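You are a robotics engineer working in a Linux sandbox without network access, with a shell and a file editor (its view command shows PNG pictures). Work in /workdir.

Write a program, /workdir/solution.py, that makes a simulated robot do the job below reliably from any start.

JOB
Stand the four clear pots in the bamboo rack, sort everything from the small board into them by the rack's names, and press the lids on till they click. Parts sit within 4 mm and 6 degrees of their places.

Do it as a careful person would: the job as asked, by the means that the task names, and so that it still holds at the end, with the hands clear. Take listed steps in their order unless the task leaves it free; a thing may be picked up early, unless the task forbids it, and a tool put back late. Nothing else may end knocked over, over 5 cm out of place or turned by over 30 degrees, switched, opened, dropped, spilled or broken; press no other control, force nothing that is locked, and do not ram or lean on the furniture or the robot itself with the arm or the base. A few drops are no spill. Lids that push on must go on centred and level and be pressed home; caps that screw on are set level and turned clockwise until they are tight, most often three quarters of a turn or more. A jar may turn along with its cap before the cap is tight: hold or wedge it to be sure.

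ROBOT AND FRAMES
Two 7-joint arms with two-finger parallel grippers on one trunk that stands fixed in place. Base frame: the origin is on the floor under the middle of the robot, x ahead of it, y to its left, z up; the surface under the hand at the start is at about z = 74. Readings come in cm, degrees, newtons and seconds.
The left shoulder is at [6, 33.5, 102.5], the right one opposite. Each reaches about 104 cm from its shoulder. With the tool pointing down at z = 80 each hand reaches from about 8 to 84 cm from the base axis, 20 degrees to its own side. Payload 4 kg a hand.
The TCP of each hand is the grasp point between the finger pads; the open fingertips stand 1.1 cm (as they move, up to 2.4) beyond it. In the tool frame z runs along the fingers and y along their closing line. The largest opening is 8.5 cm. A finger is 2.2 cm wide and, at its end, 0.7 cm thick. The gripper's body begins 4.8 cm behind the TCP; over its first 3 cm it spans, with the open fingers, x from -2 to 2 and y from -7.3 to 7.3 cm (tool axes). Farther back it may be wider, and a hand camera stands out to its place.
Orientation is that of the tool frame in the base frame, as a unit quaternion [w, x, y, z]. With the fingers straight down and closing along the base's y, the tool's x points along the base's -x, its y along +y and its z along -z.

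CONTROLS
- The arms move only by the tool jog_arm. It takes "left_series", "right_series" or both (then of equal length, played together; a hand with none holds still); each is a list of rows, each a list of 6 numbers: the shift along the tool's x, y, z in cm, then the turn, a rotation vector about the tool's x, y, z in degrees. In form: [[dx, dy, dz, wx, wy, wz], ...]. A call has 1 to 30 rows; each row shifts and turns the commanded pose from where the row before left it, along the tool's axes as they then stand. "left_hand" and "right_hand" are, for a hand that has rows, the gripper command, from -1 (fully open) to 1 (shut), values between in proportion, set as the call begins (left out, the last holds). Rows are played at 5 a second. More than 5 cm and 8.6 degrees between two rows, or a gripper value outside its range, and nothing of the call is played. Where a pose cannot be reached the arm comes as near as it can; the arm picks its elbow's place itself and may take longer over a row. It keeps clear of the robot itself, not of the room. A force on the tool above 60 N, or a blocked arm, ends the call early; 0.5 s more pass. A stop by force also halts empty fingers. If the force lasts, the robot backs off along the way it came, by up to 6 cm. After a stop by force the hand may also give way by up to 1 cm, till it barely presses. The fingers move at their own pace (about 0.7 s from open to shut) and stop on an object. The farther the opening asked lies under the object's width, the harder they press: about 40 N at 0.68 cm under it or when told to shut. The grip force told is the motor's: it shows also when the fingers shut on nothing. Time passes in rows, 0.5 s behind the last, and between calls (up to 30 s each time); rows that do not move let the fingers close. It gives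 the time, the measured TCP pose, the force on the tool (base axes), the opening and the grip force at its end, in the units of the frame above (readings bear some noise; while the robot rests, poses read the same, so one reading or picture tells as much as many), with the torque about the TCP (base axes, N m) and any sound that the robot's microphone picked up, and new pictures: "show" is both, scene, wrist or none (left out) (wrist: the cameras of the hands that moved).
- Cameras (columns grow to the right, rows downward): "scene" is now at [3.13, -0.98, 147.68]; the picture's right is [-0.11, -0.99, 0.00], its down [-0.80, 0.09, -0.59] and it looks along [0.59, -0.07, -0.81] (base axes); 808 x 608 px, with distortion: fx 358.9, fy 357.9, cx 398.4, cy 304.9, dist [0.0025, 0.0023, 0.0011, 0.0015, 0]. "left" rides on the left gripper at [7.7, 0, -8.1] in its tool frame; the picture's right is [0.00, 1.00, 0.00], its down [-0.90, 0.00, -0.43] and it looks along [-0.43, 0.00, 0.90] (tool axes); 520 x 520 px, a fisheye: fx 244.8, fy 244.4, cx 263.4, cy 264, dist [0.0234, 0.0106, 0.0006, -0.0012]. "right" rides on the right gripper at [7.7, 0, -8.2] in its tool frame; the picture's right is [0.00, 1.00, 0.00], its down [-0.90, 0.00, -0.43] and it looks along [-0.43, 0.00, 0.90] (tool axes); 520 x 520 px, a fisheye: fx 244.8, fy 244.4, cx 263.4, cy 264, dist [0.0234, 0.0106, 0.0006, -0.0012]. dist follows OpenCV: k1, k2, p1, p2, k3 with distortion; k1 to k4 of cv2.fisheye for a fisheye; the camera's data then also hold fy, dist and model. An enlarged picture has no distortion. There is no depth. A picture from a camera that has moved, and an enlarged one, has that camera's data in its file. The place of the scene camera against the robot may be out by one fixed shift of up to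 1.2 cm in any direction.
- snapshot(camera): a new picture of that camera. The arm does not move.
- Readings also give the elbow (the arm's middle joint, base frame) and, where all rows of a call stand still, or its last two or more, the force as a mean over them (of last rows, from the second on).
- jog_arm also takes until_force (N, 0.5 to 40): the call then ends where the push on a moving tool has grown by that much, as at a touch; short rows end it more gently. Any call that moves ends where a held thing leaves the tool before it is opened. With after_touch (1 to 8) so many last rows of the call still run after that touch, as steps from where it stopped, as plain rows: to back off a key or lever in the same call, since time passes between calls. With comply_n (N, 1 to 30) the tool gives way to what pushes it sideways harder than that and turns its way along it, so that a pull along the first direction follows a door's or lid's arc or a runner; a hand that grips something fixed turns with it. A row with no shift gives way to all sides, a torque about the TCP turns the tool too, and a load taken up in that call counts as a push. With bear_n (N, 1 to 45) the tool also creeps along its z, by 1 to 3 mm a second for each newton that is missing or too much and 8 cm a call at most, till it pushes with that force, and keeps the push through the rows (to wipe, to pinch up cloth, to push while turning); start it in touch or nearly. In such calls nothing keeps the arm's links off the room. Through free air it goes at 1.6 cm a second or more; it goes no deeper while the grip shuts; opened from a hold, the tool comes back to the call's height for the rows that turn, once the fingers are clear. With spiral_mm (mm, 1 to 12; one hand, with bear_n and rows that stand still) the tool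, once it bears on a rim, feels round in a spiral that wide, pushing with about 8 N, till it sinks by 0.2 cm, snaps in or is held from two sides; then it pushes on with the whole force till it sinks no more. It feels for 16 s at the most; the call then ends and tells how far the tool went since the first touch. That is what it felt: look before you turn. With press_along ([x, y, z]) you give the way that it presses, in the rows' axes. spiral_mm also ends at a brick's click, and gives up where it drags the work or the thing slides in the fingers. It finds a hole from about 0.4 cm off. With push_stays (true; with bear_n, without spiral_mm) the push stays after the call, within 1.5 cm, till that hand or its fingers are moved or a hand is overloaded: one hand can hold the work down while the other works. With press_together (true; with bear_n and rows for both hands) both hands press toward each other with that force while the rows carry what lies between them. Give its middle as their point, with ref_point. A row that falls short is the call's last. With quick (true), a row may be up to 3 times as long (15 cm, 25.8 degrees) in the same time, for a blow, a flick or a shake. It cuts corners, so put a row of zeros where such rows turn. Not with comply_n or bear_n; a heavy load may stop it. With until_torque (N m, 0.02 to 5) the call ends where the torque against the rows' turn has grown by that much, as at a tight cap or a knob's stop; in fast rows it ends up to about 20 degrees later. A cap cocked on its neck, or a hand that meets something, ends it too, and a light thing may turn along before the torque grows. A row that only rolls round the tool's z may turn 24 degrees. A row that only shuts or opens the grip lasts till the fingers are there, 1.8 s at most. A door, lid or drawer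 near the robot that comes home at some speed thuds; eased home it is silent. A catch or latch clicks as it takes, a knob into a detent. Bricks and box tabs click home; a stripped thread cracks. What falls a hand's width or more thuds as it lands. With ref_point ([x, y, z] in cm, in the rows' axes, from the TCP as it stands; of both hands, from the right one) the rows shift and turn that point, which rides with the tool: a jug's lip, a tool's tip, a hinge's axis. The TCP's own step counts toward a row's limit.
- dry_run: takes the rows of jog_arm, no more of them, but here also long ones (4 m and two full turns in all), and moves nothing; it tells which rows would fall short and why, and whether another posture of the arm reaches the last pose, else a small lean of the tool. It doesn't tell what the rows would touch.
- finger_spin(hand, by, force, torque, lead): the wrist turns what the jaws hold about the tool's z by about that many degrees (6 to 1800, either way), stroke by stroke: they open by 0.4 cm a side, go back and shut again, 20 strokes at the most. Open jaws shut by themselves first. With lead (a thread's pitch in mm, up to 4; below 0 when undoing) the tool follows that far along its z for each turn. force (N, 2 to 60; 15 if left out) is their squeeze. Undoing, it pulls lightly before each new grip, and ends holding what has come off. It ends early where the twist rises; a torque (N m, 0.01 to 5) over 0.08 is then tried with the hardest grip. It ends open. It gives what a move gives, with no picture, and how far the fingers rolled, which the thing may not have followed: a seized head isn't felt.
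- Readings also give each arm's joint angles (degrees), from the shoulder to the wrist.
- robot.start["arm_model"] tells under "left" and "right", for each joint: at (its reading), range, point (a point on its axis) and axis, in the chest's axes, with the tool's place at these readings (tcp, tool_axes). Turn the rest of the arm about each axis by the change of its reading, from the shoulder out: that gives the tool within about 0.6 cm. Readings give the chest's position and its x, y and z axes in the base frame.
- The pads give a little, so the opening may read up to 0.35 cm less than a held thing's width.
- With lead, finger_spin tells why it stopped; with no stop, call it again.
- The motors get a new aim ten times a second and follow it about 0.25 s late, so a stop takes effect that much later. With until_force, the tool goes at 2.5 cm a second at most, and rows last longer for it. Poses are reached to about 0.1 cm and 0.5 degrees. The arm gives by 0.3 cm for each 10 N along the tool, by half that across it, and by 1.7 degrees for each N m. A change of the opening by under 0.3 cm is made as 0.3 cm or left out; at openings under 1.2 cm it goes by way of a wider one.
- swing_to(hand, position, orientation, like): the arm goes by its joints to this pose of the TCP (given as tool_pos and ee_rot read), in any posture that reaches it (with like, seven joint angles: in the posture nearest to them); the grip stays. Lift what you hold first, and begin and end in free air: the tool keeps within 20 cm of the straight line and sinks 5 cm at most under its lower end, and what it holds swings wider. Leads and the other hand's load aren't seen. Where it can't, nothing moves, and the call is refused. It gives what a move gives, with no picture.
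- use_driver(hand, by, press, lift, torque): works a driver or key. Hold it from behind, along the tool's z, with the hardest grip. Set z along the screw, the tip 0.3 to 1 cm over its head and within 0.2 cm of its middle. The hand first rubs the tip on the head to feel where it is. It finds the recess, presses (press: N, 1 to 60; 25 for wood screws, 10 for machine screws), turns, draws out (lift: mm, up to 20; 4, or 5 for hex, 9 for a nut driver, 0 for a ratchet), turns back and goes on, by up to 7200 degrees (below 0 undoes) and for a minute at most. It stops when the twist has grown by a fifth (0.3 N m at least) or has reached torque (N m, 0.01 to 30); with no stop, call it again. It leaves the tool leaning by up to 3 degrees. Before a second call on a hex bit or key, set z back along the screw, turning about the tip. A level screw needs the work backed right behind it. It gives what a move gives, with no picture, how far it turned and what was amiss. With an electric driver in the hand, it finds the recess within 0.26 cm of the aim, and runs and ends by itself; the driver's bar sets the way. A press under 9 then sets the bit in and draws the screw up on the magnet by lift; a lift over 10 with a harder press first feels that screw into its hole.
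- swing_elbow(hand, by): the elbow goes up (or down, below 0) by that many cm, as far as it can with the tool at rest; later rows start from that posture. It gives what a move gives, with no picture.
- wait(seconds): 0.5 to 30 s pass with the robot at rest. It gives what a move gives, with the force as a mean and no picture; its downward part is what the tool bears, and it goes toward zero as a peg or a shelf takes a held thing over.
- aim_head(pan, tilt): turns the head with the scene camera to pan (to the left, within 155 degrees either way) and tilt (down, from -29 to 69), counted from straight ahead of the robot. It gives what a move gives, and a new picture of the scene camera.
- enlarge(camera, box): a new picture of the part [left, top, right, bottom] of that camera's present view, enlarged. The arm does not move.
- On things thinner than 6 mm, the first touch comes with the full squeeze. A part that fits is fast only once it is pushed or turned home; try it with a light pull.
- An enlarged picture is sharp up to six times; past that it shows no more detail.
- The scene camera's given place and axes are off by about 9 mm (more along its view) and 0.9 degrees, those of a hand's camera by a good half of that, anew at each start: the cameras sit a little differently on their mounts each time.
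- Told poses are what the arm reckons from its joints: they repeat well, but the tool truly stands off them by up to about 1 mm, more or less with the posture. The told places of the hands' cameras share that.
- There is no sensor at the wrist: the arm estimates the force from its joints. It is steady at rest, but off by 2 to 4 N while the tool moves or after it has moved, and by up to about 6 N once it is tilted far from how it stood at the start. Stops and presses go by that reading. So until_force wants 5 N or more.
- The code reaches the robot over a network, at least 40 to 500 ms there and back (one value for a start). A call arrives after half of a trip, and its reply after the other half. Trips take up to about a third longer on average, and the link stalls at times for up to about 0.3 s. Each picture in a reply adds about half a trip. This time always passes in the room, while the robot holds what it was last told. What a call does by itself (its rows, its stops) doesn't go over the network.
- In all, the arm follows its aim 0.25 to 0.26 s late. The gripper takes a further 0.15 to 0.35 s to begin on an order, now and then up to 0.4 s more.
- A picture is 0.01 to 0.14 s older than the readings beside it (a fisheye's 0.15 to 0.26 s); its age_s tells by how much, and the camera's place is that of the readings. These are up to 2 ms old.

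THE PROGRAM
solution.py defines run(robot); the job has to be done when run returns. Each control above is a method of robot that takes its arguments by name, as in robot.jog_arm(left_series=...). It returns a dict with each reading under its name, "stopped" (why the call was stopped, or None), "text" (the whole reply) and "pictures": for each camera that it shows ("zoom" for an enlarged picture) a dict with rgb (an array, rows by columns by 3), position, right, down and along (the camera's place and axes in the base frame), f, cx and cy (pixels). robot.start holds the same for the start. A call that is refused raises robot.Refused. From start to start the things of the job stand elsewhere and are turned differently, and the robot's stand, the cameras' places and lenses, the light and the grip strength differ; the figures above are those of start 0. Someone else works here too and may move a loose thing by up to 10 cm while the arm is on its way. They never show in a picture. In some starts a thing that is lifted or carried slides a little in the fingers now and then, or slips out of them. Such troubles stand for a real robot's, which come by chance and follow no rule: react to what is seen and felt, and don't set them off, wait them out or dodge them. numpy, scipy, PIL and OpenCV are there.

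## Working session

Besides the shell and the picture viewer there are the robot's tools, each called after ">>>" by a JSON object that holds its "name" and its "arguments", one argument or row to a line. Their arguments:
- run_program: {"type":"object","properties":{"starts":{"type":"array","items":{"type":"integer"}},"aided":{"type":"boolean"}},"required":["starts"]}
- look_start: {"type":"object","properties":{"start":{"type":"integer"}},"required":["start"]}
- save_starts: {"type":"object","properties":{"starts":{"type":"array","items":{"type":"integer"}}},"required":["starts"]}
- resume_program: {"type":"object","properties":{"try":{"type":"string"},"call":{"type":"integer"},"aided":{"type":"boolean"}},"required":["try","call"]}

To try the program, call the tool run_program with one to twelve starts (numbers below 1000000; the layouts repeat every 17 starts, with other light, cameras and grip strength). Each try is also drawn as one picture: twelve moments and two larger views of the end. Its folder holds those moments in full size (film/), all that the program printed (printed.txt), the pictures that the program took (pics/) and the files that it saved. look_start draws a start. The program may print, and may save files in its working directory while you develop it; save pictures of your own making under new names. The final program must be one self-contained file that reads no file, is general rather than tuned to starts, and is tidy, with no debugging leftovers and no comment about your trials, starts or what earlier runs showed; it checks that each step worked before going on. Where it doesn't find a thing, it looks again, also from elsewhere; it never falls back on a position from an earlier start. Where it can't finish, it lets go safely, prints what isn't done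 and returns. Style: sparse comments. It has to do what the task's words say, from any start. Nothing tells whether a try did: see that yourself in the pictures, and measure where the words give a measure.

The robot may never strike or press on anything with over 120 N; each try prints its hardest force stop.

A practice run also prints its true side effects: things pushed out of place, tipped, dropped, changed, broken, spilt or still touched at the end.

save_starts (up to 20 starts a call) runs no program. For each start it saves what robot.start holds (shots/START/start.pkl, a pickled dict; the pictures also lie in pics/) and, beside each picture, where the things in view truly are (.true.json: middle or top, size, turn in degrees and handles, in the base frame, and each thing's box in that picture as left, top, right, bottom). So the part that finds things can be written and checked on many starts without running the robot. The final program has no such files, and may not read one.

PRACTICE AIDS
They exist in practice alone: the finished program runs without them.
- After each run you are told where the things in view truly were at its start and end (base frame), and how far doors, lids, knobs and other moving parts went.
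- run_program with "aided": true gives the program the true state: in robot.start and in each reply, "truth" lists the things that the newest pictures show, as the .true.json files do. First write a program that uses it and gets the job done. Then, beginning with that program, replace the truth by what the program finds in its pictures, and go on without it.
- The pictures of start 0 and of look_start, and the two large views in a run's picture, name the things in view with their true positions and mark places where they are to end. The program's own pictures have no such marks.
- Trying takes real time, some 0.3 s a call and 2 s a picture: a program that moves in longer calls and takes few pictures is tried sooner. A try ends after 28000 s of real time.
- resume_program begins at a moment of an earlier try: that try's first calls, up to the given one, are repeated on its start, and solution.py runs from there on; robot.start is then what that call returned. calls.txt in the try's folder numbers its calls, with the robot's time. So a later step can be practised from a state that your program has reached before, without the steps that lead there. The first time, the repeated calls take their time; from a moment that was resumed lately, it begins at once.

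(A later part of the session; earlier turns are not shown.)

>>> {"name": "run_program", "arguments": {
  "starts": [19,23,24,25,26,27,29,30,31,32,33],
  "aided": true
}}

```text
start 19: the program ran to its end; ended at 685 s after 292 calls; force stops 0; side effects: none; picture: runs/019_start19/film.png
truly, at the start (base frame, cm): bamboo prep rack middle [58.1, -19.0, 75.0], turned -90.0 degrees; prep pot middle [43.9, 0.1, 76.7], turned -179.0 degrees; prep pot middle [43.7, -11.5, 76.7], turned -81.0 degrees; prep pot middle [42.6, -23.8, 76.7], turned -88.0 degrees; prep pot middle [42.9, -37.5, 76.7], turned -67.0 degrees; small peeled onion middle [38.9, 30.8, 75.6], turned 152.0 degrees; small peeled onion middle [78.5, 12.5, 75.6], turned 165.0 degrees; small peeled onion middle [73.0, 10.1, 75.6], turned -20.0 degrees; small jalapeno middle [70.0, 3.1, 75.0], turned 95.0 degrees; small jalapeno middle [37.8, 22.6, 75.1], turned -139.0 degrees; thyme bunch middle [52.8, 33.6, 75.1], turned 85.0 degrees; scallion bunch middle [41.4, 13.0, 76.4], turned -82.0 degrees; prep pot lid middle [38.3, -50.9, 75.6], turned 98.0 degrees; prep pot lid middle [56.5, -49.2, 75.6], turned -168.0 degrees; prep pot lid middle [76.8, -46.6, 75.6], turned 27.0 degrees; prep pot lid middle [76.7, 24.7, 75.6], turned 67.0 degrees
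truly, at the end (base frame, cm): bamboo prep rack middle [58.2, -19.0, 75.0], turned -90.0 degrees; prep pot middle [59.3, -3.8, 77.3], turned 149.0 degrees; prep pot middle [59.4, -13.8, 77.3], turned -91.0 degrees; prep pot middle [59.4, -24.1, 77.3], turned -99.0 degrees; prep pot middle [59.6, -34.3, 77.3], turned -65.0 degrees; small peeled onion middle [58.0, -5.4, 76.6], turned 64.0 degrees; small jalapeno middle [60.8, -13.3, 76.0], turned 72.0 degrees; small jalapeno middle [58.5, -13.3, 76.1], turned -84.0 degrees; thyme bunch middle [60.0, -24.5, 75.9], turned 90.0 degrees; scallion bunch middle [59.8, -33.7, 76.0], turned -150.0 degrees; prep pot lid middle [59.6, -34.3, 81.1], turned 98.0 degrees; prep pot lid middle [59.4, -24.1, 81.1], turned -177.0 degrees; prep pot lid middle [59.4, -13.8, 81.1], turned -3.0 degrees; prep pot lid middle [59.3, -3.8, 81.1], turned 67.0 degrees; white pizza box lid middle [54.5, 48.2, 74.2], turned to 0.0 degrees (shut 90.0, open 0.0); white pizza box right lid wing middle [44.0, 47.9, 74.2], turned to 0.0 degrees (shut 90.0, open 0.0)
truly, parts that move: white pizza box lid turns from 90 (shut) to 0 (open) degrees: 0 at the start, 0 to 0 on the way, 0 at the end; white pizza box right lid wing turns from 90 (shut) to 0 (open) degrees: 0 at the start, 0 to 0 on the way, 0 at the end
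Setback: the onion is not where it was seen.
The pots stand in the rack, filled and closed.
calls 292 t=683.4 real 1077s cpu 169s

start 23: the program ran to its end; ended at 624 s after 284 calls; force stops 0; side effects: none; picture: runs/019_start23/film.png
truly, at the start (base frame, cm): bamboo prep rack middle [65.5, -12.8, 75.0], turned -95.0 degrees; prep pot middle [48.6, 5.1, 76.7], turned -82.0 degrees; prep pot middle [49.5, -7.3, 76.7], turned -93.0 degrees; prep pot middle [49.1, -18.9, 76.7], turned -91.0 degrees; prep pot middle [48.1, -30.6, 76.7], turned -91.0 degrees; small peeled onion middle [82.7, 21.3, 75.6], turned 123.0 degrees; small peeled onion middle [62.4, 13.8, 77.0], turned -53.0 degrees; small peeled onion middle [48.3, 26.5, 77.0], turned -2.0 degrees; small jalapeno middle [76.5, 31.5, 75.0], turned -94.0 degrees; small jalapeno middle [50.0, 37.0, 75.0], turned -123.0 degrees; thyme bunch middle [66.2, 36.8, 74.9], turned -24.0 degrees; scallion bunch middle [46.5, 19.5, 76.4], turned 103.0 degrees; prep pot lid middle [47.8, -42.8, 75.6], turned -83.0 degrees; prep pot lid middle [63.6, -45.4, 75.6], turned -67.0 degrees; prep pot lid middle [84.5, -41.9, 75.6], turned 123.0 degrees; prep pot lid middle [73.7, 21.6, 75.6], turned -84.0 degrees
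truly, at the end (base frame, cm): bamboo prep rack middle [65.7, -12.8, 75.0], turned -95.0 degrees; prep pot middle [68.4, 2.2, 77.3], turned -69.0 degrees; prep pot middle [67.4, -7.9, 77.3], turned -121.0 degrees; prep pot middle [66.5, -17.9, 77.3], turned -112.0 degrees; prep pot middle [65.5, -28.2, 77.3], turned -102.0 degrees; small peeled onion middle [66.7, 0.8, 76.7], turned -16.0 degrees; small jalapeno middle [68.3, -6.5, 75.8], turned -81.0 degrees; small jalapeno middle [67.4, -8.1, 75.9], turned -78.0 degrees; thyme bunch middle [66.5, -17.7, 76.0], turned -145.0 degrees; scallion bunch middle [65.8, -27.7, 76.0], turned 30.0 degrees; prep pot lid middle [66.5, -17.9, 81.1], turned -73.0 degrees; prep pot lid middle [65.5, -28.2, 81.1], turned -76.0 degrees; prep pot lid middle [67.4, -7.9, 81.1], turned -156.0 degrees; prep pot lid middle [68.4, 2.2, 81.1], turned -76.0 degrees; white pizza box right lid wing middle [49.2, 53.2, 74.1], turned to 0.0 degrees (shut 90.0, open 0.0); white pizza box lid flap middle [59.8, 42.4, 74.1], turned to 0.0 degrees (shut 90.0, open 0.0)
truly, parts that move: white pizza box right lid wing turns from 90 (shut) to 0 (open) degrees: 0 at the start, 0 to 0 on the way, 0 at the end; white pizza box lid flap turns from 90 (shut) to 0 (open) degrees: 0 at the start, 0 to 0 on the way, 0 at the end
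The pots stand in the rack, filled and closed.
calls 284 t=622.9 real 933s cpu 135s

start 24: the program ran to its end; ended at 616 s after 278 calls; force stops 0; side effects: none; picture: runs/019_start24/film.png
truly, at the start (base frame, cm): bamboo prep rack middle [57.0, -10.8, 75.0], turned -92.0 degrees; prep pot middle [43.3, 4.9, 76.7], turned -88.0 degrees; prep pot middle [42.4, -6.8, 76.7], turned -85.0 degrees; prep pot middle [42.6, -19.0, 76.7], turned -88.0 degrees; prep pot middle [41.8, -30.1, 76.7], turned -88.0 degrees; small peeled onion middle [59.5, 25.3, 77.0], turned 48.0 degrees; small peeled onion middle [60.6, 38.5, 75.6], turned 124.0 degrees; small peeled onion middle [68.1, -9.5, 75.6], turned -84.0 degrees; small jalapeno middle [53.3, 24.5, 76.4], turned -180.0 degrees; small jalapeno middle [73.4, 29.6, 75.0], turned 49.0 degrees; thyme bunch middle [41.2, 22.0, 76.3], turned -53.0 degrees; scallion bunch middle [50.0, 38.5, 75.2], turned -115.0 degrees; prep pot lid middle [41.8, -43.9, 75.6], turned -84.0 degrees; prep pot lid middle [55.1, -39.9, 75.6], turned -86.0 degrees; prep pot lid middle [70.9, -42.6, 75.6], turned 17.0 degrees; prep pot lid middle [75.8, 16.5, 75.6], turned -169.0 degrees
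truly, at the end (base frame, cm): bamboo prep rack middle [57.1, -10.8, 75.0], turned -92.0 degrees; prep pot middle [59.0, 4.4, 77.3], turned -116.0 degrees; prep pot middle [58.6, -5.7, 77.3], turned -97.0 degrees; prep pot middle [58.0, -15.8, 77.3], turned -88.0 degrees; prep pot middle [57.7, -26.3, 77.3], turned -93.0 degrees; small peeled onion middle [59.7, 2.2, 76.6], turned 98.0 degrees; small peeled onion middle [57.0, 3.8, 76.7], turned -171.0 degrees; small jalapeno middle [59.2, -4.0, 75.7], turned -45.0 degrees; small jalapeno middle [58.9, -7.8, 76.0], turned -36.0 degrees; thyme bunch middle [57.9, -15.6, 75.9], turned -136.0 degrees; scallion bunch middle [58.0, -27.0, 76.0], turned -90.0 degrees; prep pot lid middle [57.7, -26.3, 81.1], turned -82.0 degrees; prep pot lid middle [58.6, -5.7, 81.1], turned -120.0 degrees; prep pot lid middle [58.0, -15.8, 81.1], turned 8.0 degrees; prep pot lid middle [59.0, 4.4, 81.1], turned -130.0 degrees; white pizza box lid flap middle [54.8, 42.4, 74.2], turned to -0.0 degrees (shut 90.0, open 0.0)
truly, parts that move: white pizza box lid flap turns from 90 (shut) to 0 (open) degrees: -0 at the start, -0 to -0 on the way, -0 at the end; white pizza box lid turns from 90 (shut) to 0 (open) degrees: 0 at the start, 0 to 0 on the way, 0 at the end
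Setback: the rack is not where it was seen.
The pots stand in the rack, filled and closed.
calls 278 t=615.5 real 1019s cpu 160s

start 25: the program ran to its end; ended at 621 s after 274 calls; force stops 0; side effects: none; picture: runs/019_start25/film.png
truly, at the start (base frame, cm): bamboo prep rack middle [56.7, -9.2, 75.0], turned -89.0 degrees; prep pot middle [40.8, 6.3, 76.7], turned -84.0 degrees; prep pot middle [42.3, -6.8, 76.7], turned -98.0 degrees; prep pot middle [43.5, -18.2, 76.7], turned -90.0 degrees; prep pot middle [39.9, -31.1, 76.7], turned 84.0 degrees; small peeled onion middle [53.8, 38.6, 75.6], turned 114.0 degrees; small peeled onion middle [68.4, 6.2, 75.6], turned 31.0 degrees; small peeled onion middle [61.0, 36.7, 75.6], turned 27.0 degrees; small jalapeno middle [44.7, 28.4, 76.4], turned -42.0 degrees; small jalapeno middle [46.5, 36.3, 75.0], turned 20.0 degrees; thyme bunch middle [66.8, 29.6, 74.9], turned 172.0 degrees; scallion bunch middle [38.3, 17.8, 76.0], turned 158.0 degrees; prep pot lid middle [45.8, -46.5, 75.6], turned -53.0 degrees; prep pot lid middle [61.2, -45.5, 75.6], turned -153.0 degrees; prep pot lid middle [81.8, -40.5, 75.6], turned 13.0 degrees; prep pot lid middle [80.6, 19.2, 75.6], turned 114.0 degrees
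truly, at the end (base frame, cm): bamboo prep rack middle [56.8, -9.2, 75.0], turned -89.0 degrees; prep pot middle [57.8, 6.0, 77.3], turned -117.0 degrees; prep pot middle [58.0, -4.1, 77.3], turned -99.0 degrees; prep pot middle [58.1, -14.2, 77.3], turned -99.0 degrees; prep pot middle [58.2, -24.3, 77.3], turned 76.0 degrees; small peeled onion middle [56.0, 6.6, 76.7], turned 178.0 degrees; small peeled onion middle [57.7, 3.8, 76.6], turned 50.0 degrees; small jalapeno middle [58.8, -3.7, 75.8], turned -105.0 degrees; small jalapeno middle [55.9, -3.8, 75.7], turned 66.0 degrees; thyme bunch middle [58.2, -14.6, 75.9], turned -122.0 degrees; scallion bunch middle [57.9, -24.6, 76.0], turned 30.0 degrees; prep pot lid middle [58.2, -24.3, 81.1], turned -52.0 degrees; prep pot lid middle [58.1, -14.2, 81.1], turned 178.0 degrees; prep pot lid middle [58.0, -4.1, 81.1], turned 113.0 degrees; prep pot lid middle [57.8, 6.0, 81.1], turned 44.0 degrees; white pizza box lid flap middle [54.8, 42.4, 74.1], turned to 0.0 degrees (shut 90.0, open 0.0)
truly, parts that move: white pizza box lid flap turns from 90 (shut) to 0 (open) degrees: 0 at the start, 0 to 0 on the way, 0 at the end; white pizza box lid turns from 90 (shut) to 0 (open) degrees: 0 at the start, 0 to 0 on the way, 0 at the end
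The pots stand in the rack, filled and closed.
calls 274 t=620.8 real 1040s cpu 168s

start 26: the program ran to its end; ended at 654 s after 272 calls; force stops 0; side effects: none; picture: runs/019_start26/film.png
truly, at the start (base frame, cm): bamboo prep rack middle [58.0, -12.0, 75.0], turned -90.0 degrees; prep pot middle [41.8, 5.8, 76.7], turned -180.0 degrees; prep pot middle [43.3, -6.8, 76.7], turned -98.0 degrees; prep pot middle [43.9, -18.3, 76.7], turned -90.0 degrees; prep pot middle [43.1, -32.5, 76.7], turned 129.0 degrees; small peeled onion middle [48.5, 38.7, 75.6], turned 56.0 degrees; small peeled onion middle [60.6, 11.0, 75.6], turned 164.0 degrees; small peeled onion middle [42.8, 35.3, 75.6], turned -101.0 degrees; small jalapeno middle [57.6, 30.8, 76.4], turned -44.0 degrees; small jalapeno middle [65.7, 33.1, 75.0], turned 167.0 degrees; thyme bunch middle [43.7, 27.9, 76.3], turned -142.0 degrees; scallion bunch middle [43.3, 16.9, 76.4], turned 168.0 degrees; prep pot lid middle [43.2, -47.1, 75.6], turned 38.0 degrees; prep pot lid middle [57.8, -41.8, 75.6], turned -98.0 degrees; prep pot lid middle [76.9, -42.2, 75.6], turned -146.0 degrees; prep pot lid middle [82.0, 25.6, 75.6], turned -44.0 degrees
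truly, at the end (base frame, cm): bamboo prep rack middle [58.2, -11.9, 75.0], turned -90.0 degrees; prep pot middle [59.4, 3.3, 77.3], turned 148.0 degrees; prep pot middle [59.4, -6.7, 77.3], turned -112.0 degrees; prep pot middle [59.5, -17.1, 77.3], turned -90.0 degrees; prep pot middle [59.4, -27.2, 77.3], turned 121.0 degrees; small peeled onion middle [57.1, 3.8, 76.7], turned 111.0 degrees; small peeled onion middle [60.0, 1.1, 76.6], turned -70.0 degrees; small jalapeno middle [61.4, -6.3, 75.8], turned -117.0 degrees; small jalapeno middle [58.7, -6.2, 76.0], turned -127.0 degrees; thyme bunch middle [60.1, -17.6, 75.9], turned -101.0 degrees; scallion bunch middle [59.7, -26.9, 76.0], turned -151.0 degrees; prep pot lid middle [59.4, -27.2, 81.1], turned 57.0 degrees; prep pot lid middle [59.4, -6.7, 81.1], turned -128.0 degrees; prep pot lid middle [59.5, -17.1, 81.1], turned -87.0 degrees; prep pot lid middle [59.4, 3.3, 81.1], turned -125.0 degrees; white pizza box lid flap middle [54.8, 42.4, 74.1], turned to 0.0 degrees (shut 90.0, open 0.0)
truly, parts that move: white pizza box lid flap turns from 90 (shut) to 0 (open) degrees: 0 at the start, 0 to 0 on the way, 0 at the end; white pizza box lid turns from 90 (shut) to 0 (open) degrees: 0 at the start, 0 to 0 on the way, 0 at the end
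The pots stand in the rack, filled and closed.
calls 272 t=653.0 real 1066s cpu 167s

start 27: the program ran to its end; ended at 682 s after 300 calls; force stops 0; side effects: prep chili1 broken; picture: runs/019_start27/film.png
truly, at the start (base frame, cm): bamboo prep rack middle [66.6, -7.8, 75.0], turned -98.0 degrees; prep pot middle [49.4, 10.5, 76.7], turned -95.0 degrees; prep pot middle [47.4, -1.6, 76.7], turned -82.0 degrees; prep pot middle [49.7, -14.1, 76.7], turned -84.0 degrees; prep pot middle [47.6, -27.7, 76.7], turned -91.0 degrees; small peeled onion middle [67.8, 43.8, 75.7], turned -146.0 degrees; small peeled onion middle [62.0, 16.1, 75.6], turned -5.0 degrees; small peeled onion middle [52.9, 40.9, 75.6], turned 134.0 degrees; small jalapeno middle [70.5, 40.1, 75.0], turned 32.0 degrees; small jalapeno middle [55.2, 33.0, 76.4], turned 171.0 degrees; thyme bunch middle [42.6, 38.4, 75.0], turned -178.0 degrees; scallion bunch middle [53.4, 24.2, 76.4], turned -36.0 degrees; prep pot lid middle [46.0, -40.7, 75.6], turned 53.0 degrees; prep pot lid middle [62.0, -37.5, 75.6], turned -15.0 degrees; prep pot lid middle [84.8, -39.6, 75.6], turned -32.0 degrees; prep pot lid middle [75.1, 25.6, 75.6], turned -120.0 degrees
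truly, at the end (base frame, cm): bamboo prep rack middle [66.8, -7.8, 75.0], turned -99.0 degrees; prep pot middle [70.3, 7.1, 77.3], turned -89.0 degrees; prep pot middle [68.8, -2.9, 77.3], turned -102.0 degrees; prep pot middle [67.3, -13.0, 77.3], turned -114.0 degrees; prep pot middle [65.8, -22.9, 77.3], turned -102.0 degrees; small peeled onion middle [71.7, 5.2, 76.6], turned 73.0 degrees; small peeled onion middle [68.5, 6.2, 76.7], turned -152.0 degrees; small jalapeno middle [66.9, -3.5, 75.8], turned 69.0 degrees; small jalapeno middle [69.8, -3.5, 76.0], turned -160.0 degrees; thyme bunch middle [66.6, -13.7, 75.9], turned 90.0 degrees; scallion bunch middle [66.1, -22.2, 76.0], turned -149.0 degrees; prep pot lid middle [65.8, -22.9, 81.1], turned 72.0 degrees; prep pot lid middle [67.3, -13.0, 81.1], turned 25.0 degrees; prep pot lid middle [68.8, -2.9, 81.1], turned 38.0 degrees; prep pot lid middle [70.3, 7.1, 81.1], turned -121.0 degrees; white pizza box lid flap middle [59.8, 47.4, 74.1], turned to 0.0 degrees (shut 90.0, open 0.0)
truly, parts that move: white pizza box lid flap turns from 90 (shut) to 0 (open) degrees: 0 at the start, 0 to 0 on the way, 0 at the end; white pizza box right lid wing turns from 90 (shut) to 0 (open) degrees: 0 at the start, 0 to 0 on the way, 0 at the end
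Setback: the jalapeno slipped out of the fingers.
Setback: the lid does not sit in its place.
The pots stand in the rack, filled and closed.
calls 300 t=680.7 real 1044s cpu 150s

start 29: the program ran to its end; ended at 671 s after 286 calls; force stops 0; side effects: none; picture: runs/019_start29/film.png
truly, at the start (base frame, cm): bamboo prep rack middle [73.7, -5.0, 75.0], turned -91.0 degrees; prep pot middle [53.0, 11.2, 76.7], turned -86.0 degrees; prep pot middle [55.5, -1.2, 76.7], turned -88.0 degrees; prep pot middle [58.3, -13.7, 76.7], turned 178.0 degrees; prep pot middle [53.5, -28.2, 76.7], turned -83.0 degrees; small peeled onion middle [59.4, 42.0, 75.6], turned -163.0 degrees; small peeled onion middle [63.0, 35.3, 77.0], turned 24.0 degrees; small peeled onion middle [67.9, 21.7, 77.0], turned -10.0 degrees; small jalapeno middle [78.3, 39.4, 75.0], turned -156.0 degrees; small jalapeno middle [60.3, 28.5, 76.4], turned -73.0 degrees; thyme bunch middle [50.0, 31.8, 76.3], turned -67.0 degrees; scallion bunch middle [51.1, 22.0, 76.4], turned 174.0 degrees; prep pot lid middle [53.2, -44.2, 75.6], turned -125.0 degrees; prep pot lid middle [68.0, -35.4, 75.6], turned 46.0 degrees; prep pot lid middle [86.9, -37.4, 75.6], turned 26.0 degrees; prep pot lid middle [85.7, 25.6, 75.6], turned 131.0 degrees
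truly, at the end (base frame, cm): bamboo prep rack middle [74.0, -4.8, 75.0], turned -91.0 degrees; prep pot middle [75.4, 10.4, 77.3], turned -26.0 degrees; prep pot middle [75.3, 0.4, 77.3], turned -91.0 degrees; prep pot middle [75.2, -9.9, 77.3], turned 117.0 degrees; prep pot middle [75.1, -20.0, 77.3], turned -42.0 degrees; small peeled onion middle [73.5, 9.0, 76.7], turned 122.0 degrees; small peeled onion middle [76.8, 8.5, 76.6], turned 104.0 degrees; small jalapeno middle [73.8, 1.8, 76.1], turned -160.0 degrees; small jalapeno middle [75.9, 0.5, 76.1], turned -141.0 degrees; thyme bunch middle [74.3, -10.4, 75.9], turned 166.0 degrees; scallion bunch middle [75.3, -19.9, 76.0], turned 164.0 degrees; prep pot lid middle [75.1, -20.0, 81.1], turned -25.0 degrees; prep pot lid middle [75.3, 0.4, 81.1], turned 66.0 degrees; prep pot lid middle [75.2, -9.9, 81.1], turned 75.0 degrees; prep pot lid middle [75.4, 10.4, 81.1], turned 91.0 degrees; white pizza box right lid wing middle [54.2, 58.2, 74.1], turned to 0.0 degrees (shut 90.0, open 0.0)
truly, parts that move: white pizza box right lid wing turns from 90 (shut) to 0 (open) degrees: 0 at the start, 0 to 0 on the way, 0 at the end; white pizza box lid flap turns from 90 (shut) to 0 (open) degrees: 0 at the start, 0 to 0 on the way, 0 at the end
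The pots stand in the rack, filled and closed.
calls 286 t=669.2 real 947s cpu 120s

start 30: the program ran to its end; ended at 672 s after 294 calls; force stops 0; side effects: none; picture: runs/019_start30/film.png
truly, at the start (base frame, cm): bamboo prep rack middle [57.5, -10.0, 75.0], turned -90.0 degrees; prep pot middle [44.4, 5.2, 76.7], turned -91.0 degrees; prep pot middle [44.0, -6.9, 76.7], turned -82.0 degrees; prep pot middle [44.3, -19.3, 76.7], turned -90.0 degrees; prep pot middle [43.5, -30.2, 76.7], turned -90.0 degrees; small peeled onion middle [68.3, 9.6, 75.6], turned 166.0 degrees; small peeled onion middle [63.8, 24.0, 75.6], turned 26.0 degrees; small peeled onion middle [57.9, 36.9, 75.6], turned -14.0 degrees; small jalapeno middle [58.1, 15.5, 76.4], turned -14.0 degrees; small jalapeno middle [50.9, 15.1, 76.4], turned 7.0 degrees; thyme bunch middle [37.8, 22.5, 74.9], turned -153.0 degrees; scallion bunch middle [40.8, 36.2, 75.0], turned -4.0 degrees; prep pot lid middle [41.0, -44.2, 75.6], turned -159.0 degrees; prep pot lid middle [57.7, -38.7, 75.6], turned -10.0 degrees; prep pot lid middle [75.7, -41.0, 75.6], turned 106.0 degrees; prep pot lid middle [81.0, 19.6, 75.6], turned 2.0 degrees
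truly, at the end (base frame, cm): bamboo prep rack middle [57.6, -9.9, 75.0], turned -91.0 degrees; prep pot middle [59.0, 5.4, 77.3], turned -123.0 degrees; prep pot middle [58.9, -4.7, 77.3], turned -81.0 degrees; prep pot middle [58.8, -15.1, 77.3], turned -98.0 degrees; prep pot middle [58.7, -25.1, 77.3], turned -99.0 degrees; small peeled onion middle [59.9, 3.3, 76.6], turned 106.0 degrees; small peeled onion middle [57.5, 5.6, 76.6], turned 52.0 degrees; small jalapeno middle [60.5, -3.2, 75.8], turned -83.0 degrees; small jalapeno middle [59.0, -5.2, 76.0], turned 87.0 degrees; thyme bunch middle [58.5, -15.1, 75.9], turned 42.0 degrees; scallion bunch middle [58.8, -24.8, 76.0], turned 44.0 degrees; prep pot lid middle [58.7, -25.1, 81.1], turned -159.0 degrees; prep pot lid middle [58.9, -4.7, 81.1], turned -38.0 degrees; prep pot lid middle [58.8, -15.1, 81.1], turned 175.0 degrees; prep pot lid middle [59.0, 5.4, 81.1], turned -68.0 degrees; white pizza box lid flap middle [54.8, 42.4, 74.1], turned to 0.0 degrees (shut 90.0, open 0.0)
truly, parts that move: white pizza box lid flap turns from 90 (shut) to 0 (open) degrees: 0 at the start, 0 to 0 on the way, 0 at the end; white pizza box lid turns from 90 (shut) to 0 (open) degrees: 0 at the start, 0 to 0 on the way, 0 at the end
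Setback: the jalapeno slid in the fingers.
Setback: the jalapeno slid in the fingers.
The pots stand in the rack, filled and closed.
calls 294 t=671.3 real 1106s cpu 195s

start 31: the program ran to its end; ended at 618 s after 278 calls; force stops 0; side effects: none; picture: runs/019_start31/film.png
truly, at the start (base frame, cm): bamboo prep rack middle [62.1, -11.3, 75.0], turned -88.0 degrees; prep pot middle [48.5, 6.0, 76.7], turned -90.0 degrees; prep pot middle [47.3, -6.2, 76.7], turned -82.0 degrees; prep pot middle [48.5, -18.2, 76.7], turned -90.0 degrees; prep pot middle [47.6, -32.7, 76.7], turned -85.0 degrees; small peeled onion middle [73.8, 4.4, 75.6], turned -141.0 degrees; small peeled onion middle [49.2, 37.2, 75.6], turned -9.0 degrees; small peeled onion middle [75.2, 12.1, 75.6], turned 19.0 degrees; small jalapeno middle [63.8, 26.0, 76.4], turned 80.0 degrees; small jalapeno middle [62.8, 17.5, 76.4], turned 42.0 degrees; thyme bunch middle [62.9, 37.3, 74.9], turned 23.0 degrees; scallion bunch middle [47.0, 15.9, 76.4], turned -159.0 degrees; prep pot lid middle [52.7, -47.3, 75.6], turned -174.0 degrees; prep pot lid middle [67.2, -44.9, 75.6], turned 66.0 degrees; prep pot lid middle [86.8, -38.3, 75.6], turned 116.0 degrees; prep pot lid middle [82.0, 24.7, 75.6], turned -141.0 degrees
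truly, at the end (base frame, cm): bamboo prep rack middle [62.3, -11.2, 75.0], turned -88.0 degrees; prep pot middle [63.0, 4.0, 77.3], turned -50.0 degrees; prep pot middle [63.4, -6.0, 77.3], turned -123.0 degrees; prep pot middle [63.8, -16.2, 77.3], turned -90.0 degrees; prep pot middle [64.1, -26.4, 77.3], turned -95.0 degrees; small peeled onion middle [61.5, 3.6, 76.6], turned -100.0 degrees; small jalapeno middle [61.6, -7.2, 75.7], turned 105.0 degrees; small jalapeno middle [64.2, -6.6, 75.8], turned 56.0 degrees; thyme bunch middle [64.1, -16.4, 75.9], turned 89.0 degrees; scallion bunch middle [64.3, -25.8, 76.2], turned -144.0 degrees; prep pot lid middle [64.1, -26.4, 81.1], turned -174.0 degrees; prep pot lid middle [63.8, -16.2, 81.1], turned 76.0 degrees; prep pot lid middle [63.4, -6.0, 81.1], turned -176.0 degrees; prep pot lid middle [63.0, 4.0, 81.1], turned 145.0 degrees; white pizza box right lid wing middle [49.2, 53.2, 74.1], turned to 0.0 degrees (shut 90.0, open 0.0); white pizza box lid flap middle [59.8, 42.4, 74.1], turned to 0.0 degrees (shut 90.0, open 0.0)
truly, parts that move: white pizza box right lid wing turns from 90 (shut) to 0 (open) degrees: 0 at the start, 0 to 0 on the way, 0 at the end; white pizza box lid flap turns from 90 (shut) to 0 (open) degrees: 0 at the start, 0 to 0 on the way, 0 at the end
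The pots stand in the rack, filled and closed.
calls 278 t=617.4 real 1016s cpu 162s

start 32: the program ran to its end; ended at 647 s after 285 calls; force stops 0; side effects: none; picture: runs/019_start32/film.png
truly, at the start (base frame, cm): bamboo prep rack middle [57.5, -10.9, 75.0], turned -91.0 degrees; prep pot middle [39.0, 7.0, 76.7], turned 7.0 degrees; prep pot middle [42.6, -5.4, 76.7], turned -101.0 degrees; prep pot middle [40.9, -17.9, 76.7], turned 177.0 degrees; prep pot middle [42.0, -29.5, 76.7], turned -83.0 degrees; small peeled onion middle [42.0, 36.0, 75.6], turned 32.0 degrees; small peeled onion middle [70.7, -5.8, 75.6], turned -172.0 degrees; small peeled onion middle [66.2, 29.0, 75.6], turned -48.0 degrees; small jalapeno middle [60.5, 15.1, 76.4], turned -140.0 degrees; small jalapeno middle [69.9, 8.3, 75.0], turned 95.0 degrees; thyme bunch middle [40.1, 28.7, 76.3], turned 165.0 degrees; scallion bunch middle [56.3, 37.7, 75.2], turned -117.0 degrees; prep pot lid middle [39.7, -43.0, 75.6], turned -61.0 degrees; prep pot lid middle [53.6, -45.5, 75.6], turned -92.0 degrees; prep pot lid middle [66.6, -42.3, 75.6], turned -73.0 degrees; prep pot lid middle [83.5, 19.1, 75.6], turned 44.0 degrees
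truly, at the end (base frame, cm): bamboo prep rack middle [57.7, -10.9, 75.0], turned -91.0 degrees; prep pot middle [59.4, 4.3, 77.3], turned -23.0 degrees; prep pot middle [59.0, -5.6, 77.3], turned -113.0 degrees; prep pot middle [58.9, -16.0, 77.3], turned 177.0 degrees; prep pot middle [58.6, -26.2, 77.3], turned -95.0 degrees; small peeled onion middle [57.4, 5.0, 76.6], turned 106.0 degrees; small peeled onion middle [60.0, 2.4, 76.6], turned -4.0 degrees; small jalapeno middle [58.3, -5.1, 76.0], turned -130.0 degrees; small jalapeno middle [59.9, -5.3, 76.0], turned 49.0 degrees; thyme bunch middle [59.5, -16.6, 75.9], turned -102.0 degrees; scallion bunch middle [58.7, -25.7, 76.0], turned -135.0 degrees; prep pot lid middle [58.9, -16.0, 81.1], turned -71.0 degrees; prep pot lid middle [58.6, -26.2, 81.1], turned -91.0 degrees; prep pot lid middle [59.0, -5.6, 81.1], turned -98.0 degrees; prep pot lid middle [59.4, 4.3, 81.1], turned -15.0 degrees; white pizza box lid flap middle [54.8, 42.4, 74.2], turned to -0.0 degrees (shut 90.0, open 0.0)
truly, parts that move: white pizza box lid flap turns from 90 (shut) to 0 (open) degrees: -0 at the start, -0 to -0 on the way, -0 at the end; white pizza box lid turns from 90 (shut) to 0 (open) degrees: 0 at the start, 0 to 0 on the way, 0 at the end
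The pots stand in the rack, filled and closed.
calls 285 t=646.2 real 1058s cpu 178s

start 33: the program ran to its end; ended at 786 s after 306 calls; force stops 0; side effects: none; picture: runs/019_start33/film.png
truly, at the start (base frame, cm): bamboo prep rack middle [63.0, -17.0, 75.0], turned -90.0 degrees; prep pot middle [46.6, -0.1, 76.7], turned -88.0 degrees; prep pot middle [48.2, -12.0, 76.7], turned -96.0 degrees; prep pot middle [48.4, -23.8, 76.7], turned -83.0 degrees; prep pot middle [49.9, -36.4, 76.7], turned 178.0 degrees; small peeled onion middle [46.3, 31.6, 75.6], turned -18.0 degrees; small peeled onion middle [68.9, 28.5, 75.6], turned -68.0 degrees; small peeled onion middle [75.9, 25.7, 75.6], turned 145.0 degrees; small jalapeno middle [41.1, 21.7, 75.0], turned 153.0 degrees; small jalapeno middle [62.2, 32.9, 75.0], turned 137.0 degrees; thyme bunch middle [74.5, 2.2, 74.9], turned 102.0 degrees; scallion bunch middle [42.9, 14.4, 75.9], turned -42.0 degrees; prep pot lid middle [47.6, -49.1, 75.6], turned 1.0 degrees; prep pot lid middle [59.3, -51.5, 75.6], turned -96.0 degrees; prep pot lid middle [75.4, -49.8, 75.6], turned -15.0 degrees; prep pot lid middle [74.2, 14.0, 75.6], turned 74.0 degrees
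truly, at the end (base frame, cm): bamboo prep rack middle [63.2, -16.9, 75.0], turned -90.0 degrees; prep pot middle [64.6, -1.7, 77.3], turned -125.0 degrees; prep pot middle [64.5, -11.8, 77.3], turned -108.0 degrees; prep pot middle [64.5, -22.2, 77.3], turned -92.0 degrees; prep pot middle [64.4, -32.3, 77.3], turned 179.0 degrees; small peeled onion middle [62.6, -2.0, 76.6], turned 51.0 degrees; small peeled onion middle [65.3, -3.9, 76.6], turned -1.0 degrees; small jalapeno middle [66.0, -11.6, 76.0], turned 137.0 degrees; small jalapeno middle [63.2, -12.5, 76.1], turned -96.0 degrees; thyme bunch middle [64.8, -21.8, 76.0], turned 37.0 degrees; scallion bunch middle [64.5, -32.3, 76.0], turned -164.0 degrees; prep pot lid middle [64.5, -11.8, 81.1], turned -18.0 degrees; prep pot lid middle [64.4, -32.3, 81.1], turned -96.0 degrees; prep pot lid middle [64.5, -22.2, 81.1], turned 55.0 degrees; prep pot lid middle [64.6, -1.7, 81.1], turned 62.0 degrees; white pizza box right lid wing middle [49.2, 48.2, 74.2], turned to 0.0 degrees (shut 90.0, open 0.0)
truly, parts that move: white pizza box right lid wing turns from 90 (shut) to 0 (open) degrees: 0 at the start, 0 to 0 on the way, 0 at the end; white pizza box lid turns from 90 (shut) to 0 (open) degrees: 0 at the start, 0 to 0 on the way, 0 at the end
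Setback: the fingers did not get hold of the jalapeno.
The pots stand in the rack, filled and closed.
calls 306 t=783.4 real 1092s cpu 168s
```

```bash
cd /workdir/dev; python sumr.py '019*'; echo; grep -n "jalapeno" ../runs/019_start27/notes.txt | cut -c1-220 | grep -v survey | head -60
```

```text
== 019s19 292 calls
  onions ['r2.4/105/z76.7', 'r1.1/-128/z76.6', 'r2.5/-0/z76.7']
  presses 20! 20 32! 20! 20 32! | lid 0.47 0.46 0.41 0.43 | pot 0.60 0.62 0.59 0.70 | pieces -0.02 1.26 0.02 -0.07 -0.01 0.04 -0.01
   [92] do (onion, 0) SETBACK the onion is not where it was seen
== 019s23 284 calls
  onions ['r2.5/-136/z76.7', 'r2.3/-46/z76.7', 'r1.2/96/z76.7']
  presses 20 32! 20! 20! 20 32! | lid 0.31 0.29 0.35 0.37 | pot 0.38 0.58 0.52 0.47 | pieces 0.03 -0.02 0.06 0.00 0.00 0.08 -0.05
== 019s24 278 calls
  onions ['r1.9/-59/z76.6', 'r1.9/-175/z76.7', 'r2.6/63/z76.6']
  presses 20 32! 20 32! 20! 20! | lid 0.31 0.33 0.37 0.39 | pot 0.51 0.55 0.52 0.56 | pieces -0.01 0.03 0.11 -0.04 0.10 -0.02 -0.01
== 019s25 274 calls
  onions ['r2.4/-180/z76.7', 'r1.7/40/z76.6', 'r2.3/-97/z76.6']
  presses 20! 20 32! 20! 20 32! | lid 0.39 0.32 0.39 0.34 | pot 0.65 0.52 0.60 0.55 | pieces 0.05 -0.10 -0.05 -0.03 -0.06 -0.04 -0.01
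== 019s26 272 calls
  onions ['r2.3/170/z76.7', 'r2.3/52/z76.6', 'r2.1/-62/z76.6']
  presses 20 32! 20! 20 32! 20 32! | lid 0.48 0.38 0.44 0.40 | pot 0.56 0.44 0.59 0.53 | pieces -0.03 0.05 0.12 -0.05 0.04 0.03 -0.03
== 019s27 300 calls
  onions ['r2.5/73/z76.7', 'r2.3/-41/z76.6', 'r1.4/-176/z76.7']
  presses 20 32! 20! 20 32! 20! | lid 0.33 0.34 0.33 0.42 | pot 0.35 0.56 0.55 0.56 | pieces -0.04 0.60 0.02 -0.03 0.06 0.01 0.02
   [147] STOPPED stopped in row 1 (left hand): the held thing left the tool; the commanded pose is now the measured one
   [149] do (jalapeno, 1) SETBACK the jalapeno slipped out of the fingers
   [289] do (lid, 3) SETBACK the lid does not sit in its place
== 019s29 286 calls
  onions ['r2.1/-150/z76.7', 'r2.5/63/z76.7', 'r2.4/-18/z76.6']
  presses 20! 20 32! 20 32! 20! | lid 0.35 0.41 0.38 0.41 | pot 0.55 0.59 0.50 0.44 | pieces 0.03 0.02 0.02 -0.00 0.03 -0.07 -0.03
== 019s30 294 calls
  onions ['r1.9/45/z76.6', 'r2.1/-70/z76.6', 'r2.2/152/z76.6']

77:[140] choose (jalapeno@[54.78 33.12 76.37]yaw-140, ..) -> (left, <c1.2 [54.78 33.12 78.1 ]y-140 o3.9>) 
78:[142] locate (jalapeno@[54.78 33.12 76.37]yaw-140) ->  jalapeno@[54.8  33.14 76.37]yaw-140 err[-0.4   0.14] z76.4 t0
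79:[142] choose (jalapeno@[54.8  33.14 76.37]yaw-140, .., (left)) -> (left, <c1.2 [54.8  33.14 78.1 ]y-140 o3.9>) 
83:[149] carry (left, ..) SETBACK the jalapeno slipped out of the fingers
84:[149] do (jalapeno, 1) SETBACK the jalapeno slipped out of the fingers
86:[156] choose (jalapeno@[55.03 33.51 76.37]yaw-140, ..) -> (left, <c1.1 [55.03 33.51 78.1 ]y40 o3.9>) 
87:[158] locate (jalapeno@[55.03 33.51 76.37]yaw-140) ->  jalapeno@[55.04 33.39 76.37]yaw-140 err[-0.46 -0.01] z76.4 t0
88:[158] choose (jalapeno@[55.04 33.39 76.37]yaw-140, .., (left)) -> (left, <c1.1 [55.04 33.39 78.1 ]y40 o3.9>) 
92:[166] find_seat (1, load(jalapeno [0.03 0.   1.75])) -> [68.45 -2.75 79.87] rack err[-0.26 -0.14] z75.0 t0 pot err[-0.25  0.05] z77.3 t0
94:[171] inspect (1) -> (jalapeno) jalapeno@[69.61 -3.26 75.97]yaw-120 err[-0.39 -0.16] z76.0 t0
95:[171] do (jalapeno, 1) ->  
96:[171] choose (jalapeno@[70.52 40.35 74.97]yaw80, ..) -> (left, <c0.2 [70.52 40.35 76.55]y80 o3.9>) 
97:[173] locate (jalapeno@[70.52 40.35 74.97]yaw80) ->  jalapeno@[70.58 39.99 74.97]yaw80 err[ 0.08 -0.11] z75.0 t0
98:[173] choose (jalapeno@[70.58 39.99 74.97]yaw80, .., (left)) -> (left, <c0.2 [70.58 39.99 76.55]y80 o3.9>) 
102:[181] find_seat (1, load(jalapeno [-0.06  0.    1.72])) -> [68.53 -2.75 79.87] rack err[-0.2  -0.09] z75.0 t0 pot err[-0.17  0.05] z77.3 t0
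104:[186] inspect (1) -> (jalapeno) jalapeno@[69.68 -3.21 75.97]yaw-120 err[-0.42 -0.11] z76.0 t0; jalapeno@[66.79 -3.07 75.97]yaw105 err[-0.11  0.23] z75.8 t38
105:[186] do (jalapeno, 1) ->  Traceback (most recent call last):
  File "/workdir/dev/sumr.py", line 15, in <module>
    pc=[re.search(r'-> (\S+)',l).group(1) for i,l in enumerate(N) if ' feel ' in l and i and 'find_seat' in N[i-1] and not re.search('load.(pot|lid)',N[i-1])]
        ^^^^^^^^^^^^^^^^^^^^^^^^^^^^^^
AttributeError: 'NoneType' object has no attribute 'group'
```

```bash
cd /workdir; awk 'NR>=72 && NR<=112' runs/019_start27/notes.txt | cut -c1-250; ls runs/019_start27
```

```text
[134] carry (left, ..) -> [68.05  7.17 80.92]y180r0p15 at [67.91  7.18 84.53]y180r-0p15 w3.07 gf8 F[ 0.1 -0.9  1.1]  j[ 34.  50.  17.  70.  -9.  48. -19.]
[135] find_seat (0, load(onion [-0.42  0.    1.49])) -> [70.    7.34 79.87] rack err[-0.14 -0.07] z75.0 t0 pot err[-0.1   0.04] z77.3 t0
[137] feel ([68.33  7.34 80.92]y180r0p15) -> 0.02 at [68.32  7.33 80.94]y-180r-0p15 w3.07 gf9 F[ 0.  -0.8  1.5] 
[140] inspect (0) -> (onion, onion, onion) onion@[71.38  5.8  76.57]yaw-0 err[-0.22  0.1 ] z76.6 t67; onion@[70.57  9.53 76.57]yaw0 err[-0.03 -0.07] z76.7 t41; onion@[68.46  7.11 76.57]yaw-0 err[-0.04  0.01] z76.7 t12
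[140] do (onion, 0) ->  
[140] choose (jalapeno@[54.78 33.12 76.37]yaw-140, ..) -> (left, <c1.2 [54.78 33.12 78.1 ]y-140 o3.9>) 
[142] locate (jalapeno@[54.78 33.12 76.37]yaw-140) ->  jalapeno@[54.8  33.14 76.37]yaw-140 err[-0.4   0.14] z76.4 t0
[142] choose (jalapeno@[54.8  33.14 76.37]yaw-140, .., (left)) -> (left, <c1.2 [54.8  33.14 78.1 ]y-140 o3.9>) 
[144] feel ([54.8  33.14 78.1 ]y-140) -> -0.05 at [54.81 33.13 78.05]y-140 w3.87 gf0 F[-0.4 -1.2  0.5] 
[146] squeeze (2.00, 6) ->  at [54.81 33.17 78.08]y-140 w1.95 gf18 F[-0.9 -1.3  0.9] 
[147] STOPPED stopped in row 1 (left hand): the held thing left the tool; the commanded pose is now the measured one
[149] carry (left, ..) SETBACK the jalapeno slipped out of the fingers
[149] do (jalapeno, 1) SETBACK the jalapeno slipped out of the fingers
[156] survey () -> view table 73.97 rack@[66.57 -7.72 75.97]yaw-98 err[-0.13 -0.02] z75.0 t0; pot@[70.    7.2  79.87]tilt0 err[-0.1 -0.1] z77.3 t0; pot@[68.59 -2.71 79.87]tilt0 err[-0.11  0.09] z77.3 t0; pot@[ 67.15 -12.89  79.87]tilt0 err[-0.05  0.1
[156] choose (jalapeno@[55.03 33.51 76.37]yaw-140, ..) -> (left, <c1.1 [55.03 33.51 78.1 ]y40 o3.9>) 
[158] locate (jalapeno@[55.03 33.51 76.37]yaw-140) ->  jalapeno@[55.04 33.39 76.37]yaw-140 err[-0.46 -0.01] z76.4 t0
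[158] choose (jalapeno@[55.04 33.39 76.37]yaw-140, .., (left)) -> (left, <c1.1 [55.04 33.39 78.1 ]y40 o3.9>) 
[160] feel ([55.04 33.39 78.1 ]y40) -> -0.01 at [55.08 33.37 78.09]y40 w3.87 gf0 F[-1.  -0.4  2.2] 
[163] squeeze (2.00, 6) ->  at [55.09 33.38 78.12]y40 w1.84 gf10 F[-0.8 -0.3  2.4] 
[165] carry (left, ..) -> [69.2  -3.07 79.66]y60r-15p-0 at [69.22 -3.07 84.2 ]y60r-15p-0 w1.84 gf9 F[-0.4  0.5  1.1]  j[28. 57. -4. 54.  4. 54. 88.]
[166] find_seat (1, load(jalapeno [0.03 0.   1.75])) -> [68.45 -2.75 79.87] rack err[-0.26 -0.14] z75.0 t0 pot err[-0.25  0.05] z77.3 t0
[168] feel ([69.27 -3.   79.66]y60r-15p-0) -> -0.03 at [69.32 -3.01 79.63]y60r-15p0 w1.84 gf9 F[-0.1 -1.2  1.3] 
[171] inspect (1) -> (jalapeno) jalapeno@[69.61 -3.26 75.97]yaw-120 err[-0.39 -0.16] z76.0 t0
[171] do (jalapeno, 1) ->  
[171] choose (jalapeno@[70.52 40.35 74.97]yaw80, ..) -> (left, <c0.2 [70.52 40.35 76.55]y80 o3.9>) 
[173] locate (jalapeno@[70.52 40.35 74.97]yaw80) ->  jalapeno@[70.58 39.99 74.97]yaw80 err[ 0.08 -0.11] z75.0 t0
[173] choose (jalapeno@[70.58 39.99 74.97]yaw80, .., (left)) -> (left, <c0.2 [70.58 39.99 76.55]y80 o3.9>) 
[175] feel ([70.58 39.99 76.55]y80) -> 0.12 at [70.6  39.91 76.67]y80 w3.92 gf0 F[-1.1 -0.9  1.9] 
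[178] squeeze (2.00, 6) ->  at [70.6  39.91 76.69]y80 w1.92 gf11 F[-1.1 -0.7  1.9] 
[180] carry (left, ..) -> [67.24 -2.37 78.95]y135r0p15 at [67.38 -2.36 84.87]y135r0p15 w1.92 gf11 F[ 0.1 -0.9  0.2]  j[ 32.  54.   9.  59. -15.  54.  25.]
[181] find_seat (1, load(jalapeno [-0.06  0.    1.72])) -> [68.53 -2.75 79.87] rack err[-0.2  -0.09] z75.0 t0 pot err[-0.17  0.05] z77.3 t0
[183] feel ([67.52 -2.17 78.95]y135r0p15) -> 0.06 at [67.53 -2.14 79.01]y135r0p15 w1.92 gf11 F[0.3 0.4 1.1] 
[186] inspect (1) -> (jalapeno) jalapeno@[69.68 -3.21 75.97]yaw-120 err[-0.42 -0.11] z76.0 t0; jalapeno@[66.79 -3.07 75.97]yaw105 err[-0.11  0.23] z75.8 t38
[186] do (jalapeno, 1) ->  
[186] choose (thyme@[42.51 38.43 74.87]yaw-140, ..) -> (left, <c4.4 [41.98 38.15 76.58]y-152 o3.5>) 
[186] choose (thyme@[42.51 38.43 74.87]yaw-140, ..) -> (left, <c4.4 [41.98 38.15 76.58]y-152 o3.5>) 
[189] locate (thyme@[42.51 38.43 74.87]yaw-140) ->  thyme@[42.38 38.09 74.87]yaw-145 err[-0.22 -0.31] z75.0 t38
[189] choose (thyme@[42.38 38.09 74.87]yaw-145, .., (left)) -> (left, <c2.9 [41.83 37.85 76.58]y-157 o4.3>) 
[191] feel ([41.83 37.85 76.58]y-157) -> 0.09 at [41.76 37.87 76.67]y-157 w4.32 gf0 F[-1.   0.1  0.3] 
[195] squeeze (2.40, 6) ->  at [41.75 37.87 76.72]y-157 w2.03 gf15 F[-1.2  0.6  1.5] 
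[197] carry (left, ..) -> [ 65.79 -12.32  78.79]y135r0p15 at [ 65.86 -12.29  84.39]y135r0p15 w2.03 gf14 F[-0.5  0.2  0. ]  j[ 40.  61.  12.  45. -15.  60.  16.]
calls.txt
film
film.png
log.pkl
notes.txt
pics
printed.txt
snaps.pkl
solution.py
start.pkl
```

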